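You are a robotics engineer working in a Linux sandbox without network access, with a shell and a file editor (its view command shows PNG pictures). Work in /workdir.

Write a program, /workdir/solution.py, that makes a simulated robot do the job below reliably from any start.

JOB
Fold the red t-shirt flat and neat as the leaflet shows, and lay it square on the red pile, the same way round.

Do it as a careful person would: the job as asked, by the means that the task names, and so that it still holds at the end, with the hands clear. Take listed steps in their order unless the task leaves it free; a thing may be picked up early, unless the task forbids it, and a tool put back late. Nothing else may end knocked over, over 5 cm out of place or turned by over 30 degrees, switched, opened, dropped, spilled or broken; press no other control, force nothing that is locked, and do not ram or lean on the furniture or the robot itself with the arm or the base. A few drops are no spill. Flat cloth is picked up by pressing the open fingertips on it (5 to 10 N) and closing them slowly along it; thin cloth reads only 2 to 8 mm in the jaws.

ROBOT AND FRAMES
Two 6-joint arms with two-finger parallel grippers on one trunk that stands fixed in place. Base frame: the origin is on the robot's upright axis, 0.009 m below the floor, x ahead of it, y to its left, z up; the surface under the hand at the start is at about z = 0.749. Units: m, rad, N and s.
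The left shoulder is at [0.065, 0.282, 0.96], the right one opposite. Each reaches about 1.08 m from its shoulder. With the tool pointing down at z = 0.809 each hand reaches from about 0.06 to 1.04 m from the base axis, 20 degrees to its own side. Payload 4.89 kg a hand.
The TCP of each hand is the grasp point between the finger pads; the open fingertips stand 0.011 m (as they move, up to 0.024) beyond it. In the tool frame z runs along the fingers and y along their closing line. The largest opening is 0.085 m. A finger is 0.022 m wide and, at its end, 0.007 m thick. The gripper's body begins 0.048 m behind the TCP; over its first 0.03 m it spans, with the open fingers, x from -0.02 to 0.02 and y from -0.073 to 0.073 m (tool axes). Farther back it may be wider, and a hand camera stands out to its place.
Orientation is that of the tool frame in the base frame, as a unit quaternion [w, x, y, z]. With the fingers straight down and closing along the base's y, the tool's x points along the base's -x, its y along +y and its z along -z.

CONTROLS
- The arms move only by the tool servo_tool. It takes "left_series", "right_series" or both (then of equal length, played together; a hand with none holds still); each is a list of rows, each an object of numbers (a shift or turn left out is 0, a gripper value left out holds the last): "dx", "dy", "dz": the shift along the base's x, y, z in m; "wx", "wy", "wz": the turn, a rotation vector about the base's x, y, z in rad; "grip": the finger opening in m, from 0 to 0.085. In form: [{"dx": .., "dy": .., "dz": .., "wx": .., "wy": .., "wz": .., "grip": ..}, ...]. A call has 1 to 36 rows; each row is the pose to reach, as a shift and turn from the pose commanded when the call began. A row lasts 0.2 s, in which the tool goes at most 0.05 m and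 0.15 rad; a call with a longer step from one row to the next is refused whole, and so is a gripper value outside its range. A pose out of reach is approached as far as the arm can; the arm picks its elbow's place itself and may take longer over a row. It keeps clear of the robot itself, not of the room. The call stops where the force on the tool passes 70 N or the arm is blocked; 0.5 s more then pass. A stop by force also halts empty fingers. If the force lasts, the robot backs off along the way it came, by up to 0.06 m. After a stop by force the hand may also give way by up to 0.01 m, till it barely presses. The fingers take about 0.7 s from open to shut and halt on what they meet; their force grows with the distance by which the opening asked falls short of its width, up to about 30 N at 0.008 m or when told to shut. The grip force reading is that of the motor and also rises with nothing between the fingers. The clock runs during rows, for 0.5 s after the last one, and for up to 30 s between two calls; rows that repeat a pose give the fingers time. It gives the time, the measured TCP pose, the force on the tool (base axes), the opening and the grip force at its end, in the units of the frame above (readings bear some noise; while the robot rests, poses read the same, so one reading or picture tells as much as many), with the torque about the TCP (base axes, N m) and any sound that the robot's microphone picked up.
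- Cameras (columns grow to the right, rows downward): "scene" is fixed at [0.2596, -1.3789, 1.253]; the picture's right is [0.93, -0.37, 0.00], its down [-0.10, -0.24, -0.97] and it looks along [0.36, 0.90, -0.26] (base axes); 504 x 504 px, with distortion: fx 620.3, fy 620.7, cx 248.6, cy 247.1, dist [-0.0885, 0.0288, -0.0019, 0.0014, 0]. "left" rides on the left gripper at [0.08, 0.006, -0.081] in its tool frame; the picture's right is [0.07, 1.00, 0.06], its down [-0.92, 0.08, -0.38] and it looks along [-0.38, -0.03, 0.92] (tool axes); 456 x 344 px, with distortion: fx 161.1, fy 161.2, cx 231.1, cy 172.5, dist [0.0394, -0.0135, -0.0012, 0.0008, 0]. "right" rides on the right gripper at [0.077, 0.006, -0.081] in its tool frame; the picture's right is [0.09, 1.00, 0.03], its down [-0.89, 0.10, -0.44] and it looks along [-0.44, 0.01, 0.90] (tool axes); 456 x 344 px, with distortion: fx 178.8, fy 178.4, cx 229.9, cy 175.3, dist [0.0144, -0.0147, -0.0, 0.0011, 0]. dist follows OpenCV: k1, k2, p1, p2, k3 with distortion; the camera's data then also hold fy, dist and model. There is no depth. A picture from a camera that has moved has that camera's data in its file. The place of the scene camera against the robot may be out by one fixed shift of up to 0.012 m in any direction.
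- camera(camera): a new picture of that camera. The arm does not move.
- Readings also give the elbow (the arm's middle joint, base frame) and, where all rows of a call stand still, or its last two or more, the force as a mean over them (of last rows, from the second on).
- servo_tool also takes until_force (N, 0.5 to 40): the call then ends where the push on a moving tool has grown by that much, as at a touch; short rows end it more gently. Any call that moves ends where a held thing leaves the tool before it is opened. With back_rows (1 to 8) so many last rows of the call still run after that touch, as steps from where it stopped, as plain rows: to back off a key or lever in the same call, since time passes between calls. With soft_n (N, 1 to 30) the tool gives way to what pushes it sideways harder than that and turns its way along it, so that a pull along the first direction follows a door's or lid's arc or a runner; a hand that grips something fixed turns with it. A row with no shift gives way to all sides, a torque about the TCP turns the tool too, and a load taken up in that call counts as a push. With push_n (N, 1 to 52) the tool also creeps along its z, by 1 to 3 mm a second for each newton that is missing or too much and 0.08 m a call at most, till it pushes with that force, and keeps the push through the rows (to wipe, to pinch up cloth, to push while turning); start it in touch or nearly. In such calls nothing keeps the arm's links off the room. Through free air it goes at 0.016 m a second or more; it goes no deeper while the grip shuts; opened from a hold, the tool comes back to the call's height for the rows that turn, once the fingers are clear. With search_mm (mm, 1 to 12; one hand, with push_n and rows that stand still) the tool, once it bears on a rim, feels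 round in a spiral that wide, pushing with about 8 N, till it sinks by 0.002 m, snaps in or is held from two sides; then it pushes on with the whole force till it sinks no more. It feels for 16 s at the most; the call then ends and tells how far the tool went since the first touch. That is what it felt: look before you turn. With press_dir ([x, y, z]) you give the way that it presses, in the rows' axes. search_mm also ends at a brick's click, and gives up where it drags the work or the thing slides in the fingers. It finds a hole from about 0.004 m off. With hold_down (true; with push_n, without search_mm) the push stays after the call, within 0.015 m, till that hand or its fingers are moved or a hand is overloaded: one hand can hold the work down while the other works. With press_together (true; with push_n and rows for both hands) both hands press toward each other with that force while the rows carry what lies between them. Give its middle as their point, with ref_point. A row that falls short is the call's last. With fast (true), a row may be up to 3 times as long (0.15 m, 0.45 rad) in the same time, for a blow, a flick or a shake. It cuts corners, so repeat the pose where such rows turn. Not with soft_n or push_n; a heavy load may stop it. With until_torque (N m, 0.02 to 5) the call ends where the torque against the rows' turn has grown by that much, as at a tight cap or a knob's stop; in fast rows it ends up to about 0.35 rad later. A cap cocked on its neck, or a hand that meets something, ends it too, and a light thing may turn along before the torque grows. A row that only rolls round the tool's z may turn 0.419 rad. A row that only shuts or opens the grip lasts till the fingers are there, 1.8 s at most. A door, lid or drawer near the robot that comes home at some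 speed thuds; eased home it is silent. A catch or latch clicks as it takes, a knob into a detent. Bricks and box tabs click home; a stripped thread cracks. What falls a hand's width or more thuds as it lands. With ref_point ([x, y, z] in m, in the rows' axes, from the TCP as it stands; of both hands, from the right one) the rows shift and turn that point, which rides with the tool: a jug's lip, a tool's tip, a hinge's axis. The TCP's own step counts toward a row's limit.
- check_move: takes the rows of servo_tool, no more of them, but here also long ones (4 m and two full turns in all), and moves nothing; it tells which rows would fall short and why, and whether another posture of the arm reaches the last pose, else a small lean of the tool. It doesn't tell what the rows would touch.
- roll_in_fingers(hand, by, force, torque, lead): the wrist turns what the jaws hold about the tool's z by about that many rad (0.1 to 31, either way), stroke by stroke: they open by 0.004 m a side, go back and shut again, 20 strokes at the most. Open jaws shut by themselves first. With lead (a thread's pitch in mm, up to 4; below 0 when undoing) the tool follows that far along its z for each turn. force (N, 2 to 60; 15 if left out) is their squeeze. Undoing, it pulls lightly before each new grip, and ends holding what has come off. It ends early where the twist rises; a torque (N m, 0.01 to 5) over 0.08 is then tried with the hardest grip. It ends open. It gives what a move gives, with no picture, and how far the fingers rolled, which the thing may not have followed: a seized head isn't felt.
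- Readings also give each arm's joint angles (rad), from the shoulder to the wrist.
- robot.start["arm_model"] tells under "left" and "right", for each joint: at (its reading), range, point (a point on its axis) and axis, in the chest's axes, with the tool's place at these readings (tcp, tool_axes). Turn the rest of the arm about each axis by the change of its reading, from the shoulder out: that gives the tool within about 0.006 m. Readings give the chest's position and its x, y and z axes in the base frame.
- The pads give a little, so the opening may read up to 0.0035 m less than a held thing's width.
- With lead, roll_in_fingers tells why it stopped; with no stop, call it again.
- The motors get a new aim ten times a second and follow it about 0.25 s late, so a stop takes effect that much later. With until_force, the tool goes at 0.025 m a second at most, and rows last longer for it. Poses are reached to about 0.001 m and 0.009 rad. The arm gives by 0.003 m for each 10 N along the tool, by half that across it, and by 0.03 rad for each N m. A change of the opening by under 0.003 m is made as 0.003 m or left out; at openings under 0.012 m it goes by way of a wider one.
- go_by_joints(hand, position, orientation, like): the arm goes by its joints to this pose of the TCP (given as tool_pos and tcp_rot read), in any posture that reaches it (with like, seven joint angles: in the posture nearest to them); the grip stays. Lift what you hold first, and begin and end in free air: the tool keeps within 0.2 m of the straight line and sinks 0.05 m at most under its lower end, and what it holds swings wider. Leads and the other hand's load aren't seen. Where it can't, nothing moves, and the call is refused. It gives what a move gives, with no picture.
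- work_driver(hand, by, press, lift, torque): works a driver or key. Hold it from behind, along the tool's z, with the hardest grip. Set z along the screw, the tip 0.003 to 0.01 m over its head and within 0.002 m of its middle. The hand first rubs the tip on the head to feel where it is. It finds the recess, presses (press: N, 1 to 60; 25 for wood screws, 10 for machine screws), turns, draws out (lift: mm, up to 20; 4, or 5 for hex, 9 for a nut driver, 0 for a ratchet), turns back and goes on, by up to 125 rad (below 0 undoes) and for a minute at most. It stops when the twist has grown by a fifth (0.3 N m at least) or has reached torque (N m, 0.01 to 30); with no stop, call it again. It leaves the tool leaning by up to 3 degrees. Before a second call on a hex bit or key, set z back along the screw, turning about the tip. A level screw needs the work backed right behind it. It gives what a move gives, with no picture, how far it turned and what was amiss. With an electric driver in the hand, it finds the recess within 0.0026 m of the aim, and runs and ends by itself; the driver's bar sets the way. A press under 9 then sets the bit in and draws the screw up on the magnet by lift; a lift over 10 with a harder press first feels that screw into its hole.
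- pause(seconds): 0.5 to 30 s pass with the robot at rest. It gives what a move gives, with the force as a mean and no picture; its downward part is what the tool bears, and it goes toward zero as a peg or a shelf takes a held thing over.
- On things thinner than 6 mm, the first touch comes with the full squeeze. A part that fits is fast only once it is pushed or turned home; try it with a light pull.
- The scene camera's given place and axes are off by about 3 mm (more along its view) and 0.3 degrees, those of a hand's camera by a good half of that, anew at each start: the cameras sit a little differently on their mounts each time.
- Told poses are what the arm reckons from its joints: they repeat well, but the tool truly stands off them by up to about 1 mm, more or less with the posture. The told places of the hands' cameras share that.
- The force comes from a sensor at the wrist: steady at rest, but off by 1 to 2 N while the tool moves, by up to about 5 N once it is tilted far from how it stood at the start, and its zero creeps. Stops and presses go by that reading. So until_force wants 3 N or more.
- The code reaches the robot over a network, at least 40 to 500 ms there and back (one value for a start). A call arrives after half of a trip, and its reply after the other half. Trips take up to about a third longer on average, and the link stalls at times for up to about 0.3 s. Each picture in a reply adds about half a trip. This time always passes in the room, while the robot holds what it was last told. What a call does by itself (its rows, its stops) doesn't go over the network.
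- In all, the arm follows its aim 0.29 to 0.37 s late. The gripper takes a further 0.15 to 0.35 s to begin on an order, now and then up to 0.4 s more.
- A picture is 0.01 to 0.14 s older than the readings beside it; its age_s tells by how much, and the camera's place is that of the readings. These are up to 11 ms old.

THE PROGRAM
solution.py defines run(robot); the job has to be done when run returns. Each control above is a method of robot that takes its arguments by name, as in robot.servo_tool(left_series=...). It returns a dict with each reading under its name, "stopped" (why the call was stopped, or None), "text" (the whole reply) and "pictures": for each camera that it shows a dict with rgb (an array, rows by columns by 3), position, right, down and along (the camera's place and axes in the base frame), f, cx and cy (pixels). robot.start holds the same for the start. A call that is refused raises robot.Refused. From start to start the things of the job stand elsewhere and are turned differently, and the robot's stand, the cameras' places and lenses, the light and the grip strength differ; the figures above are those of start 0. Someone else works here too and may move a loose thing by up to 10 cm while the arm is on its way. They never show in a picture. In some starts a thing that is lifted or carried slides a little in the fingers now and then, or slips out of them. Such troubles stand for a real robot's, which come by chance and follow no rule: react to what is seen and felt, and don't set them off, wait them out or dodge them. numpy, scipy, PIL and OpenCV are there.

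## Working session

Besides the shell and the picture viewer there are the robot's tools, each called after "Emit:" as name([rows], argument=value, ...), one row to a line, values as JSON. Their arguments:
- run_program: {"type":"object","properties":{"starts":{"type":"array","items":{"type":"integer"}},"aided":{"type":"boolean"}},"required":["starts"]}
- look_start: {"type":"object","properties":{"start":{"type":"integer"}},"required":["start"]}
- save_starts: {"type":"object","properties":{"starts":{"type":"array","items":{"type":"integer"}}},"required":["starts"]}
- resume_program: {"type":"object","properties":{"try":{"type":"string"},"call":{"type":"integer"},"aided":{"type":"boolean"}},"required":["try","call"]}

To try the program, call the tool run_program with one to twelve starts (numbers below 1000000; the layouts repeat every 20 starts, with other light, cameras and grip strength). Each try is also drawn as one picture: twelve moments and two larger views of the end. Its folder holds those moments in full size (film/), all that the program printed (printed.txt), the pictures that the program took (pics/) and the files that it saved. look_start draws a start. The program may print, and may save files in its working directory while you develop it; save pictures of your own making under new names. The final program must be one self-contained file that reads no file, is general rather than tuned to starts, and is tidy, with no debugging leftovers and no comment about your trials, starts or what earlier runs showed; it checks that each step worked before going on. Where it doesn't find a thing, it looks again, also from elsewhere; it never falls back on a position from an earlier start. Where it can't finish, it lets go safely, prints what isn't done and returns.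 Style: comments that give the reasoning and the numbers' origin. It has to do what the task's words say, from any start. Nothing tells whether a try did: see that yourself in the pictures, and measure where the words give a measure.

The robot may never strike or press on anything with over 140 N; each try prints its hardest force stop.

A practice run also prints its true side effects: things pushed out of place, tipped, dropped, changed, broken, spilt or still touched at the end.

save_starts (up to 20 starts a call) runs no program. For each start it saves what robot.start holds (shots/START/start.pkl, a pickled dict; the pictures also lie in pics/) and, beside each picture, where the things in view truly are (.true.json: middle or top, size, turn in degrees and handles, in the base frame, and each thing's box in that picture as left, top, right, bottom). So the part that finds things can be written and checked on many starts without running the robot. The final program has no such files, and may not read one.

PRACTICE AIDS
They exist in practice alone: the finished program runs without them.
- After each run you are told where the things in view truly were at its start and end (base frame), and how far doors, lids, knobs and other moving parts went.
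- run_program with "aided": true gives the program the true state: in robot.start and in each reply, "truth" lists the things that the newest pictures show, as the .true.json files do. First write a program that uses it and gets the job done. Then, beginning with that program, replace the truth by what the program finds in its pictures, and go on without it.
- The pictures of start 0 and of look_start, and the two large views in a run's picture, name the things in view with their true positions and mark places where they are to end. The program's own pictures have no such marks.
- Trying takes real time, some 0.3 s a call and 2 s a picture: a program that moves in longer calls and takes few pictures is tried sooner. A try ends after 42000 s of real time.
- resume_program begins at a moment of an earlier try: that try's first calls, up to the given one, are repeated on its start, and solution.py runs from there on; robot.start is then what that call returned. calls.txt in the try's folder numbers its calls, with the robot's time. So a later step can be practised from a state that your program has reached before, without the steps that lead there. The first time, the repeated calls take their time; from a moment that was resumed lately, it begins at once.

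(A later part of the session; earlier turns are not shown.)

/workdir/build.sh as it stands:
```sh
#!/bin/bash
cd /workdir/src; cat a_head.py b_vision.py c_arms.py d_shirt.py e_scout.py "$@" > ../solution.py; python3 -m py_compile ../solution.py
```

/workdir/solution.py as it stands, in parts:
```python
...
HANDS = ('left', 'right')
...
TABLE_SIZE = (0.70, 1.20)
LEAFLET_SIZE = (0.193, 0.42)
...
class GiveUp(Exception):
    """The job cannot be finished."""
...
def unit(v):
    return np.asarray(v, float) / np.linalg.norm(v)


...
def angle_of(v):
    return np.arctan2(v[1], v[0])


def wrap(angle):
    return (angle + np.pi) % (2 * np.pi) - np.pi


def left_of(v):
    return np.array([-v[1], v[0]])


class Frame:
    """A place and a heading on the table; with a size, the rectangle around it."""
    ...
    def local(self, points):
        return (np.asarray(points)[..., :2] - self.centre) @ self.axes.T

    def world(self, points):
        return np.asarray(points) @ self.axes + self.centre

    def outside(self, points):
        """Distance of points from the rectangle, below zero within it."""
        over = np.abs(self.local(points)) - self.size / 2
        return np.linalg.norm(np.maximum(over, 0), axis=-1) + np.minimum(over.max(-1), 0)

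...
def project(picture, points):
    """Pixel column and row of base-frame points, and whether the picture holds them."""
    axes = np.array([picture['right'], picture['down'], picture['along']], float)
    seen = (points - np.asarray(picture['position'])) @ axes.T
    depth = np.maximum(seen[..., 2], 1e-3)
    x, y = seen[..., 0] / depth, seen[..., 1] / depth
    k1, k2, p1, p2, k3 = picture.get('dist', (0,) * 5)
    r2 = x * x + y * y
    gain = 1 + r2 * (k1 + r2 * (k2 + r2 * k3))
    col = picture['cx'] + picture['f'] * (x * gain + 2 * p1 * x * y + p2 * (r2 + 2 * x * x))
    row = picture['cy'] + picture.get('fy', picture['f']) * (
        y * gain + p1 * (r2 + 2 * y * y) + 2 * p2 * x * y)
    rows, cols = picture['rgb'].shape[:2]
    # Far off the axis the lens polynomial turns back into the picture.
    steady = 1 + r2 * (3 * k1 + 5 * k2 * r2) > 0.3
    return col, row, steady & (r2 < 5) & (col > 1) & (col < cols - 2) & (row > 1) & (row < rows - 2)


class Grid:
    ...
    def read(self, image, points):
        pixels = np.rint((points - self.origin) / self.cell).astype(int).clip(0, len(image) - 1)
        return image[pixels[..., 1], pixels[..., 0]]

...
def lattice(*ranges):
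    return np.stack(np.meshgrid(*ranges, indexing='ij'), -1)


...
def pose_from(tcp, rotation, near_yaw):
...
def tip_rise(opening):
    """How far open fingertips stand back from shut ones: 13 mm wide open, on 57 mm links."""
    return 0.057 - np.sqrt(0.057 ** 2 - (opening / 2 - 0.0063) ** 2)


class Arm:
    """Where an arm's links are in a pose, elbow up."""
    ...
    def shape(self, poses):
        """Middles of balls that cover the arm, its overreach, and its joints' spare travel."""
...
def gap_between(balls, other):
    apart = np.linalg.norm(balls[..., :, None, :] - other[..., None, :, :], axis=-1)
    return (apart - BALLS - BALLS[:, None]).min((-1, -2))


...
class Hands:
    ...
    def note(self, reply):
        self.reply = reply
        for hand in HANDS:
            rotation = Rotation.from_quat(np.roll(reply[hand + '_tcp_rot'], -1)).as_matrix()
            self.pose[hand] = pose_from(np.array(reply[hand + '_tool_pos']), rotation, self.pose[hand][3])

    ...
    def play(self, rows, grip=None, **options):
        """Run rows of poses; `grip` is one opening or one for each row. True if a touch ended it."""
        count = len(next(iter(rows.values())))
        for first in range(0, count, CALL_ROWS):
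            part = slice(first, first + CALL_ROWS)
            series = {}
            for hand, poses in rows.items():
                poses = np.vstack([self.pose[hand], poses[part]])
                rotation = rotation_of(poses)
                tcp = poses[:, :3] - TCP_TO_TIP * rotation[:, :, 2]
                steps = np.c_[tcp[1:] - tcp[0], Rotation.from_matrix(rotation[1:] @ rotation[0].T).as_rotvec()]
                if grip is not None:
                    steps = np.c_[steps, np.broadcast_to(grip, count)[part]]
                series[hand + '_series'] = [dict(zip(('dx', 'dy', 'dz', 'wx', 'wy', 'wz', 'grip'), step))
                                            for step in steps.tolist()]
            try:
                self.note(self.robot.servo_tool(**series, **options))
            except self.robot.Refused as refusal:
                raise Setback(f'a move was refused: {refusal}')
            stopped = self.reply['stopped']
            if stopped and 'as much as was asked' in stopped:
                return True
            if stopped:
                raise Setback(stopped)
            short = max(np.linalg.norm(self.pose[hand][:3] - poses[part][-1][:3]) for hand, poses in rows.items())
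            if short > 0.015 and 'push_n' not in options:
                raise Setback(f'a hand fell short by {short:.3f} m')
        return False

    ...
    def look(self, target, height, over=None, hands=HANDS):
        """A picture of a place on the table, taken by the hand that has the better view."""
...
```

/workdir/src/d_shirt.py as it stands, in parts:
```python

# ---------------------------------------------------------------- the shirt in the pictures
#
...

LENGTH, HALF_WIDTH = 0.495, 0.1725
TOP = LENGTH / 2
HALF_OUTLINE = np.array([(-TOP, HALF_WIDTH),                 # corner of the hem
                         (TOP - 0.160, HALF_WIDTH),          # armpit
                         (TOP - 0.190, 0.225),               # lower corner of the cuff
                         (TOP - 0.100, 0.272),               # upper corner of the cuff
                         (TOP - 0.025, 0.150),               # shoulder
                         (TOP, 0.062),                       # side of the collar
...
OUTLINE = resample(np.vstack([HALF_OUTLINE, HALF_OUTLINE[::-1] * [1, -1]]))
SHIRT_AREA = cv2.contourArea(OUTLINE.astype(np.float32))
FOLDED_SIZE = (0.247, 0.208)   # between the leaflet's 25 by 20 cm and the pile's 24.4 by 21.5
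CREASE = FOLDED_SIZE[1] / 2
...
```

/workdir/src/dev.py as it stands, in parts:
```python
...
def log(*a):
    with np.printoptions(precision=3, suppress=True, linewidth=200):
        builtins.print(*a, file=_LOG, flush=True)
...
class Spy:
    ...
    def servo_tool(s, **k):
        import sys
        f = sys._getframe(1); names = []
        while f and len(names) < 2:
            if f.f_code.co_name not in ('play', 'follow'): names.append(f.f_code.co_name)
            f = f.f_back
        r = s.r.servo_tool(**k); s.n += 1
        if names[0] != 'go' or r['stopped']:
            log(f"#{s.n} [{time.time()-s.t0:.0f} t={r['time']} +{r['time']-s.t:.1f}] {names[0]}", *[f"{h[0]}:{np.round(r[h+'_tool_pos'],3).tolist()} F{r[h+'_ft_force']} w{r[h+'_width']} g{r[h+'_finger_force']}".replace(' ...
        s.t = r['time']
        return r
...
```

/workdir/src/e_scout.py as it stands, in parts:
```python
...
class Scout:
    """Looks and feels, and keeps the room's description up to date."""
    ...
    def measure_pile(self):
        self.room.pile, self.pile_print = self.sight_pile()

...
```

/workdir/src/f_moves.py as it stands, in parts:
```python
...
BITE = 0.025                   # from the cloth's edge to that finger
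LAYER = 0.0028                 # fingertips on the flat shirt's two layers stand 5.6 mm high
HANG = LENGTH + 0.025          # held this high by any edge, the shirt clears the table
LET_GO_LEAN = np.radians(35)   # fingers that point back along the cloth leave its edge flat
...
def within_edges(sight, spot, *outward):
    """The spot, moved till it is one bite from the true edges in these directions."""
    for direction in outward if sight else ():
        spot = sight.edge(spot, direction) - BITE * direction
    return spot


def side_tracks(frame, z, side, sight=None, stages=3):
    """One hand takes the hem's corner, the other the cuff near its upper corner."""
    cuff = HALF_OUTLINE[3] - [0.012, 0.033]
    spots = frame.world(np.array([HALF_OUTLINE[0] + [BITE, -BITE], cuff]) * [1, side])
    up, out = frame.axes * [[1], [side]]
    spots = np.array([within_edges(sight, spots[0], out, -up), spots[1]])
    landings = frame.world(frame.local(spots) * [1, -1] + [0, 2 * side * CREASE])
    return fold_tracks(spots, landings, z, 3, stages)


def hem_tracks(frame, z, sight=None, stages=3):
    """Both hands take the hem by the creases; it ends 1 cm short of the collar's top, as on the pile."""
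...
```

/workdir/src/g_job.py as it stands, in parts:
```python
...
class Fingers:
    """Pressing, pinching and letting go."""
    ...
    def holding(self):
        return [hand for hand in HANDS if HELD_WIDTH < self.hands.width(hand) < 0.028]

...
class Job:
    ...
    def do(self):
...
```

View /workdir/v/a.png

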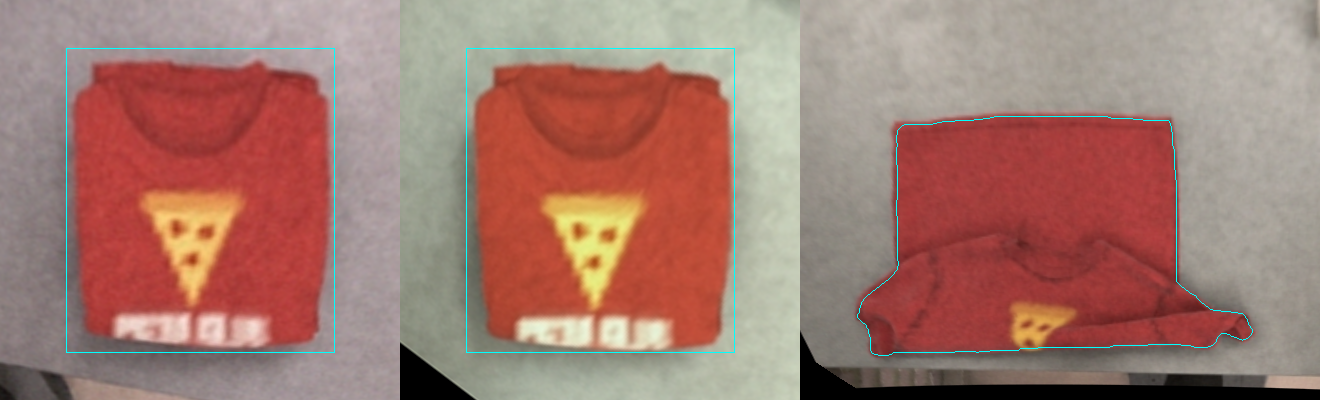

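```bash
cd /workdir && python3 - <<'E'
import re
def sub(f,a,b):
    s=open(f).read(); assert a in s,(f,a); open(f,'w').write(s.replace(a,b))
sub('src/d_shirt.py','LENGTH, HALF_WIDTH = 0.495, 0.1725','LENGTH, HALF_WIDTH = 0.468, 0.174')
sub('src/d_shirt.py','(TOP - 0.100, 0.272)','(TOP - 0.100, 0.268)')
sub('src/d_shirt.py','FOLDED_SIZE = (0.247, 0.208)','FOLDED_SIZE = (0.238, 0.208)')
sub('src/f_moves.py','''    cuff = HALF_OUTLINE[3] - [0.012, 0.033]
    spots = frame.world(np.array([HALF_OUTLINE[0] + [BITE, -BITE], cuff]) * [1, side])
    up, out = frame.axes * [[1], [side]]
    spots = np.array([within_edges(sight, spots[0], out, -up), spots[1]])
''','''    up, out = frame.axes * [[1], [side]]
    hem, cuff = frame.world(HALF_OUTLINE[[0, 3]] * [1, side])
    if sight:
        cuff = sight.rim[np.argmax(sight.rim @ (out + 0.25 * up))]
    spots = np.array([within_edges(sight, hem + BITE * (up - out), out, -up),
                      within_edges(sight, cuff - 0.012 * up, out) - (0 if sight else BITE) * out])
''')
sub('src/f_moves.py','HANG = LENGTH + 0.025 ','HANG = LENGTH + 0.035 ')
E
cat > ed.py <<'E'
def sub(f,a,b,n=1):
    f='/workdir/src/'+f+'.py'; s=open(f).read(); assert a in s,(f,a); assert n==0 or s.count(a)==n,(f,a,s.count(a)); open(f,'w').write(s.replace(a,b))
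def between(f,a,b,new):
    f='/workdir/src/'+f+'.py'; s=open(f).read(); i=s.index(a); j=s.index(b,i+1) if b else len(s); open(f,'w').write(s[:i]+new+s[j:])
E
cat > mock.py <<'E'
"""kinematic stand-in for the robot: python3 mock.py ROOM [START]"""
import sys,os,pickle,time
i=int(sys.argv[1]); st=sys.argv[2] if len(sys.argv)>2 else str(i)
R=pickle.load(open('/workdir/rooms.pkl','rb'))[i]; S0=pickle.load(open('/workdir/shots/2/start.pkl','rb'))
d=f'/workdir/mk/m_start{st}'; os.system(f'rm -rf {d}'); os.makedirs(d); os.chdir(d)
exec(compile(open('/workdir/solution.py').read(),'/workdir/solution.py','exec'))
class Mock:
    class Refused(Exception): pass
    def __init__(s):
        s.start=S0; s.p={h:np.array(S0[h+'_tool_pos']) for h in HANDS}; s.R={h:Rotation.from_quat(np.roll(S0[h+'_tcp_rot'],-1)).as_matrix() for h in HANDS}
        s.w={h:.085 for h in HANDS}; s.f={h:0 for h in HANDS}; s.t=0; s.awake=0; s.hold={}; s.arms={h:Arm(h,S0) for h in HANDS}; s.yaw={h:0 for h in HANDS}
        g=lattice(np.arange(-.3,.3,.003),np.arange(-.3,.3,.003)).reshape(-1,2); poly=OUTLINE[::4].astype('f4')
        s.M=g[[cv2.pointPolygonTest(poly,tuple(q),False)>0 for q in g]]
        v=TOP-s.M[:,0]; s.pr=(v>.103)&(np.abs(s.M[:,1])<(0.2-v)*.44); s.up=np.ones(len(s.M),bool); s.lay=np.zeros(len(s.M))
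        s.X=Frame(R['heap'][0],R['heap'][1]-np.pi/2).world(s.M*[.3,.42]); s.heap=True; s.up[:]=False
        s.table=Frame(*R['table'],TABLE_SIZE); s.pile=Frame(*R['pile'],(.228,.205)); s.z=R['z']
    def tip(s,h): return s.p[h]+.024*s.R[h][:,2]
    def floor(s,h):
        t=s.tip(h); Rm=np.abs(s.R[h][2]); b=s.z+.06*(s.pile.outside(t)<0); on=np.linalg.norm(s.X-t[:2],axis=1).min()<.02
        return b+max(.006*on-Rm[1]*s.w[h]/2,Rm[1]*(s.w[h]/2+.007))+.011*Rm[0]-tip_rise(s.w[h])
    def reply(s,stopped=None):
        r={'time':round(s.t,1),'stopped':stopped,'text':''}
        for h in HANDS: r.update({h+'_tool_pos':s.p[h].round(4).tolist(),h+'_tcp_rot':np.roll(Rotation.from_matrix(s.R[h]).as_quat(),1).tolist(),h+'_ft_force':[0,0,s.f[h]],h+'_torque':[0,0,0],h+'_width':.0035 if h in s.hold else round(s.w[h],4),h+'_finger_force':20})
        return r
    def servo_tool(s,left_series=None,right_series=None,fast=False,until_force=None,push_n=None,**k):
        ser={h:x for h,x in (('left',left_series),('right',right_series)) if x}; p0=dict(s.p); R0=dict(s.R); n=len(next(iter(ser.values()))); assert n<=36
        t0={h:s.tip(h) for h in ser}; stop=None; T=s.t
        for j in range(n):
            s.t+=.2
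            for h,rows in ser.items():
                r=rows[j]; p=p0[h]+[r.get(c,0) for c in('dx','dy','dz')]; Rm=Rotation.from_rotvec([r.get(c,0) for c in('wx','wy','wz')]).as_matrix()@R0[h]
                m=3 if fast else 1
                if np.linalg.norm(p-s.p[h])>.05*m+.01*bool(push_n) or Rotation.from_matrix(Rm@s.R[h].T).magnitude()>.15*m: raise s.Refused(f'row {j} too long {np.linalg.norm(p-s.p[h])} {Rotation.from_matrix(Rm@s.R[h].T).magnitude()}')
                s.p[h],s.R[h]=p,Rm; s.w[h]=r.get('grip',s.w[h]); assert 0<=s.w[h]<=.085
                pen=s.floor(h)-s.tip(h)[2]; s.f[h]=0
                if push_n or pen>0:
                    s.f[h]=7; s.p[h]=p+[0,0,pen]
                    if until_force: stop='as much as was asked'
                    elif pen>.004 and not push_n: print('  !! pressed',h,round(pen,3))
            P={h:pose_from(s.p[h],s.R[h],s.yaw[h]) for h in HANDS}; s.yaw={h:P[h][3] for h in HANDS}; sh={h:s.arms[h].shape(P[h]) for h in HANDS}
            for h in ser:
                if sh[h][1]>.008 or sh[h][2]<-.04: print('  !! reach',h,j,P[h].round(2),sh[h][1].round(3),sh[h][2].round(3))
            if gap_between(sh['left'][0],sh['right'][0])<-.01: print('  !! arms',j,gap_between(sh['left'][0],sh['right'][0]).round(3))
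            for h in ser:
                dist=np.linalg.norm(s.X-s.tip(h)[:2],axis=1)
                if s.w[h]<.002 and h not in s.hold and s.f[h] and dist.min()<.01: s.hold[h]=None; s.top=0; s.trail=[]
                if h in s.hold and push_n: s.hold[h]=(s.tip(h)[:2],P[h][3])
            if s.hold:
                mid=np.mean([s.tip(h) for h in s.hold],0); s.top=max(s.top,mid[2]-s.z); s.trail.append(mid)
                if until_force and len(s.hold)==2 and np.linalg.norm(s.tip('left')-s.tip('right'))>.46: stop='as much as was asked'
                if all(s.w[h]>.01 for h in s.hold): s.release()
            if stop: break
        s.t+=.7
        if push_n and all(s.w[h]>.06 for h in ser):
            a=np.mean([t0[h] for h in ser],0)[:2]; b=np.mean([s.tip(h) for h in ser],0)[:2]; h=list(ser)[0]
            s.X=Frame(b,wrap(s.yaw[h]-pose_from(p0[h],R0[h],0)[3])).world(s.X-a)
        if s.hold or push_n or (not until_force and min(min(s.tip(h)[2],t0[h][2]) for h in ser)<s.z+.04): s.awake+=s.t-T
        return s.reply(stop)
    def release(s):
        A=np.array([v[0] for v in s.hold.values()]); B=np.array([s.tip(h)[:2] for h in s.hold]); tr=np.array(s.trail); a,b=A.mean(0),B.mean(0)
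        if s.top>.3:
            back=unit(tr[np.flatnonzero(tr[:,2]>s.z+.2)[-1],:2]-b)
            if s.pile.outside(b)<0:
                u=unit(s.X.mean(0)-a); s.X=Frame(b,angle_of(back)).world(Frame(a,angle_of(u)).local(s.X)*[1,-1]); s.up=~s.up; s.lay=-s.lay
            elif s.heap:
                l=unit(s.tip('left')[:2]-s.tip('right')[:2]); v=TOP-.16-s.M[:,0]; s.X=b+np.abs(v)[:,None]*back+s.M[:,1:]*l*.95
                s.up=(v<0)^(left_of(back)@l<0); s.lay=s.up*1.; s.heap=False
            else:
                l0=unit(A[0]-A[1]); u=left_of(l0); u*=np.sign((s.X.mean(0)-a)@u); l1=unit(B[0]-B[1]); k=np.linalg.norm(s.X-A[0],axis=1).argmin()
                s.up[:]=s.up[k]^((left_of(u)@l0)*(left_of(back)@l1)<0); s.lay[:]=0
                s.X=b+(s.M[:,:1]+TOP-.025)*back+s.M[:,1:]*np.sign(s.M[k,1])*l1
        elif s.top<.035: s.X=s.X+b-a
        else:
            u=unit(b-a); e=(s.X-(a+b)/2)@u; m=e<0; s.X[m]-=2*e[m,None]*u; s.up[m]=~s.up[m]; s.lay[m]=2*s.lay.max()+1-s.lay[m]
        s.hold={}
    def camera(s,camera):
        s.t+=.3
        h=camera if camera in HANDS else 'left'; p=dict(S0['pictures'][h]); R0=Rotation.from_quat(np.roll(S0[h+'_tcp_rot'],-1)).as_matrix(); D=s.R[h]@R0.T
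        p['position']=s.p[h]+D@(np.array(p['position'])-S0[h+'_tool_pos']); p['dist']=[0]*5; p['fy']=p['f']
        for k in('right','down','along'): p[k]=D@p[k]
        u,v=np.meshgrid(np.arange(456),np.arange(344)); ray=((u-p['cx'])/p['f'])[...,None]*p['right']+((v-p['cy'])/p['f'])[...,None]*p['down']+p['along']
        hit=lambda z:(p['position']+ray*((z-p['position'][2])/np.minimum(ray[...,2:],-1e-3)))[...,:2]
        im=np.full((344,456,3),130,'u1'); q=hit(s.z+.055); im[s.pile.outside(q)<0]=(170,50,50); l=s.pile.local(q); vv=.114-l[...,0]; im[(vv>.103)&(np.abs(l[...,1])<(.2-vv)*.44)]=(230,200,80)
        tex=np.zeros((600,600),'u1'); o=np.argsort(s.lay,kind='stable'); c=np.rint((s.X[o]+[0,1.2])/.004).astype(int); tex[c[:,1],c[:,0]]=1+(s.pr&s.up)[o]
        q=((hit(s.z+(.07 if s.pile.outside(s.X.mean(0))<0 else .004))+[0,1.2])/.004).astype('f4'); t=cv2.remap(cv2.medianBlur(tex,3),q,None,cv2.INTER_NEAREST); im[t==1]=(170,50,50); im[t==2]=(230,200,80)
        p['rgb']=im; return dict(s.reply(),pictures={camera:p})
def survey(self):
    r=self.room; r.z=R['z']; r.table=Frame(*R['table'],TABLE_SIZE); r.leaflet=Frame(*R['leaflet'],LEAFLET_SIZE); r.pile=Frame(*R['pile'],(.23,.21)); r.pile_height=.06; self.shirt_at=np.array(R['heap'][0]); self.measure_pile()
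Scout.survey=survey
m=Mock(); t0=time.time(); run(m); print('room',i,'sim',round(m.t),'awake',round(m.awake),'cpu',round(time.time()-t0),'on pile',m.pile.local(m.X).min(0).round(3),m.pile.local(m.X).max(0).round(3))
E
cat > src/x2.py <<'E'

VARIANT = {}
def _trace(cls, name):
    f = getattr(cls, name)
    def g(self, *a, **k):
        log(f'>> {name} cpu={time.process_time():.0f}')
        return f(self, *a, **k)
    setattr(cls, name, g)
for _n in ('shake_out','draw_near','lay_by_hem','bring_within_reach','fold_side','fold_hem','put_on_pile','put_down'): _trace(Job,_n)
_sight = Scout.sight_shirt
def _s(self):
    r = self.hands.robot
    s = _sight(self)
    pickle.dump((self.room.z, s.rim, s.printed, r.truth), open(f'pk/{r.n:03d}.sight', 'wb')); log('sight', r.n, s.centre, round(s.area, 4))
    if time.time() - r.t0 > LIMIT: raise GiveUp('time')
    return s
Scout.sight_shirt = _s
_let = Fingers.let_go
def _l(self, holders):
    for h in self.holding(): self.hands.robot.camera(camera=h)
    _let(self, holders)
Fingers.let_go = _l
def print(*a): log('PRINT', *a); builtins.print(str(a[-1])[-60:])
LIMIT = 4200
def run(robot):
    job = Job(Spy(robot))
    try:
        job.do()
        job.hands.look(job.room.pile.centre, 0.4)
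        job.hands.look(job.room.pile.centre, 0.25, job.room.pile.centre + [0, .35], ['left'])
        job.hands.robot.camera(camera='scene')
    except GiveUp as why: print('Not done', why)
E
sed -i 's/e_scout.py "/e_scout.py f_moves.py g_job.py "/' build.sh; ./build.sh dev.py x2.py; (timeout 400 python3 mock.py 2 | tail -20) & (timeout 400 python3 mock.py 4 | tail -20); wait; cut -c1-200 mk/m_start2/log.txt
```

```text
[0.116 0.103]
[0.119 0.103]
sight 8 [0.559 0.054] 0.0228
>> shake_out cpu=1
#12 [3 t=19.4 +2.3] press l:[0.55 0.164 0.759] F[0 0 0] w0.044 g20 r:[0.628 -0.031 0.759] F[0 0 0] w0.044 g20 
#13 [3 t=20.7 +1.3] press l:[0.55 0.164 0.757] F[0 0 7] w0.044 g20 r:[0.628 -0.031 0.757] F[0 0 7] w0.044 g20 
#14 [3 t=23.0 +2.3] pinch l:[0.554 0.142 0.762] F[0 0 7] w0.0035 g20 r:[0.617 -0.012 0.762] F[0 0 7] w0.0035 g20 
#15 [3 t=25.7 +2.7] shake_out l:[0.436 0.423 1.259] F[0 0 0] w0.0035 g20 r:[0.266 0.14 1.259] F[0 0 0] w0.0035 g20 
#16 [3 t=29.2 +3.5] shake_out l:[0.471 0.481 1.259] F[0 0 0] w0.0035 g20 r:[0.231 0.082 1.259] F[0 0 0] w0.0035 g20 was asked
#17 [3 t=33.9 +4.7] shake_out l:[0.898 0.207 0.771] F[0 0 0] w0.0035 g20 r:[0.669 -0.166 0.772] F[0 0 0] w0.0035 g20 
#20 [3 t=36.2 +2.3] let_go l:[0.877 0.205 0.894] F[0 0 0] w0.03 g20 r:[0.669 -0.164 0.897] F[0 0 0] w0.03 g20 
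sight 26 [0.661 0.095] 0.1152
>> lay_by_hem cpu=5
#30 [63 t=54.6 +2.3] press l:[0.592 0.298 0.758] F[0 0 7] w0.044 g20 r:[0.45 0.06 0.758] F[0 0 7] w0.044 g20 
#31 [63 t=56.9 +2.3] pinch l:[0.611 0.287 0.762] F[0 0 7] w0.0035 g20 r:[0.469 0.049 0.762] F[0 0 7] w0.0035 g20 
#32 [63 t=59.6 +2.7] lay_by_hem l:[0.263 0.226 1.259] F[0 0 0] w0.0035 g20 r:[0.256 -0.077 1.259] F[0 0 0] w0.0035 g20 
#33 [63 t=64.1 +4.5] lay_by_hem l:[0.776 0.215 0.77] F[0 0 0] w0.0035 g20 r:[0.759 -0.088 0.772] F[0 0 0] w0.0035 g20 
#36 [63 t=66.4 +2.3] let_go l:[0.794 0.214 0.891] F[0 0 0] w0.03 g20 r:[0.759 -0.088 0.897] F[0 0 0] w0.03 g20 
sight 42 [0.547 0.068] 0.1736
fit ((), False) 0.007 [0.553 0.068] 178.8
>> fold_side cpu=64
#46 [64 t=85.8 +2.3] press l:[0.766 0.236 0.758] F[0 0 7] w0.044 g20 r:[0.438 0.331 0.758] F[0 0 7] w0.044 g20 
#47 [65 t=88.1 +2.3] pinch l:[0.765 0.214 0.762] F[0 0 7] w0.0035 g20 r:[0.438 0.309 0.762] F[0 0 7] w0.0035 g20 
#48 [65 t=91.2 +3.1] fold l:[0.763 0.109 0.771] F[0 0 0] w0.0035 g20 r:[0.432 0.027 0.771] F[0 0 0] w0.0035 g20 
#51 [65 t=93.5 +2.3] let_go l:[0.762 0.083 0.888] F[0 0 0] w0.03 g20 r:[0.431 0.002 0.888] F[0 0 0] w0.03 g20 
sight 57 [0.55  0.023] 0.1348
fit ((), False) 0.098 [0.55 0.  ] 178.4
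fit ((1,), False) 0.096 [ 0.551 -0.001] 179.0
fit ((-1,), False) 0.006 [0.553 0.069] 178.9
>> fold_side cpu=65
#61 [66 t=113.1 +2.3] press l:[0.755 -0.108 0.758] F[0 0 7] w0.044 g20 r:[0.432 -0.188 0.758] F[0 0 7] w0.044 g20 
#62 [66 t=115.4 +2.3] pinch l:[0.756 -0.086 0.762] F[0 0 7] w0.0035 g20 r:[0.432 -0.166 0.762] F[0 0 7] w0.0035 g20 
#63 [66 t=118.5 +3.1] fold l:[0.758 0.02 0.771] F[0 0 0] w0.0035 g20 r:[0.438 0.113 0.771] F[0 0 0] w0.0035 g20 
#66 [66 t=120.8 +2.3] let_go l:[0.758 0.046 0.888] F[0 0 0] w0.03 g20 r:[0.438 0.139 0.888] F[0 0 0] w0.03 g20 
sight 72 [0.557 0.068] 0.0952
fit ((1, -1), False) 0.005 [0.553 0.068] 178.9
>> fold_hem cpu=66
#76 [67 t=138.0 +2.3] press l:[0.789 0.143 0.76] F[0 0 0] w0.044 g20 r:[0.787 -0.018 0.76] F[0 0 0] w0.044 g20 
#77 [67 t=139.3 +1.3] press l:[0.789 0.143 0.758] F[0 0 7] w0.044 g20 r:[0.787 -0.018 0.758] F[0 0 7] w0.044 g20 
#78 [67 t=141.6 +2.3] pinch l:[0.767 0.143 0.761] F[0 0 7] w0.0035 g20 r:[0.765 -0.018 0.761] F[0 0 7] w0.0035 g20 
#79 [67 t=146.1 +4.5] fold l:[0.349 0.146 0.785] F[0 0 0] w0.0035 g20 r:[0.335 -0.012 0.78] F[0 0 0] w0.0035 g20 
#82 [68 t=148.4 +2.3] let_go l:[0.338 0.135 0.907] F[0 0 0] w0.03 g20 r:[0.304 -0.016 0.891] F[0 0 0] w0.03 g20 
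sight 88 [0.442 0.07 ] 0.0482
fit ((1, -1), True) 0.007 [0.556 0.069] 179.4
>> put_on_pile cpu=68
#93 [69 t=171.5 +2.0] press r:[0.552 0.069 0.759] F[0 0 0] w0.055 g20 
#94 [69 t=172.8 +1.3] press r:[0.552 0.069 0.756] F[0 0 7] w0.055 g20 
#95 [69 t=175.1 +2.3] pinch r:[0.525 0.07 0.762] F[0 0 7] w0.0035 g20 
#96 [69 t=177.8 +2.7] put_on_pile r:[0.352 0.071 1.086] F[0 0 0] w0.0035 g20 
#97 [69 t=182.3 +4.5] put_on_pile r:[0.668 -0.559 1.041] F[0 0 0] w0.0035 g20 
#98 [69 t=185.8 +3.5] put_on_pile r:[0.418 -0.564 0.835] F[0 0 0] w0.0035 g20 
#100 [69 t=187.8 +2.0] let_go r:[0.405 -0.581 0.955] F[0 0 0] w0.03 g20 
PRINT room 2 sim 197 awake 76 cpu 69 on pile [-0.119 -0.103] [0.116 0.103]
```

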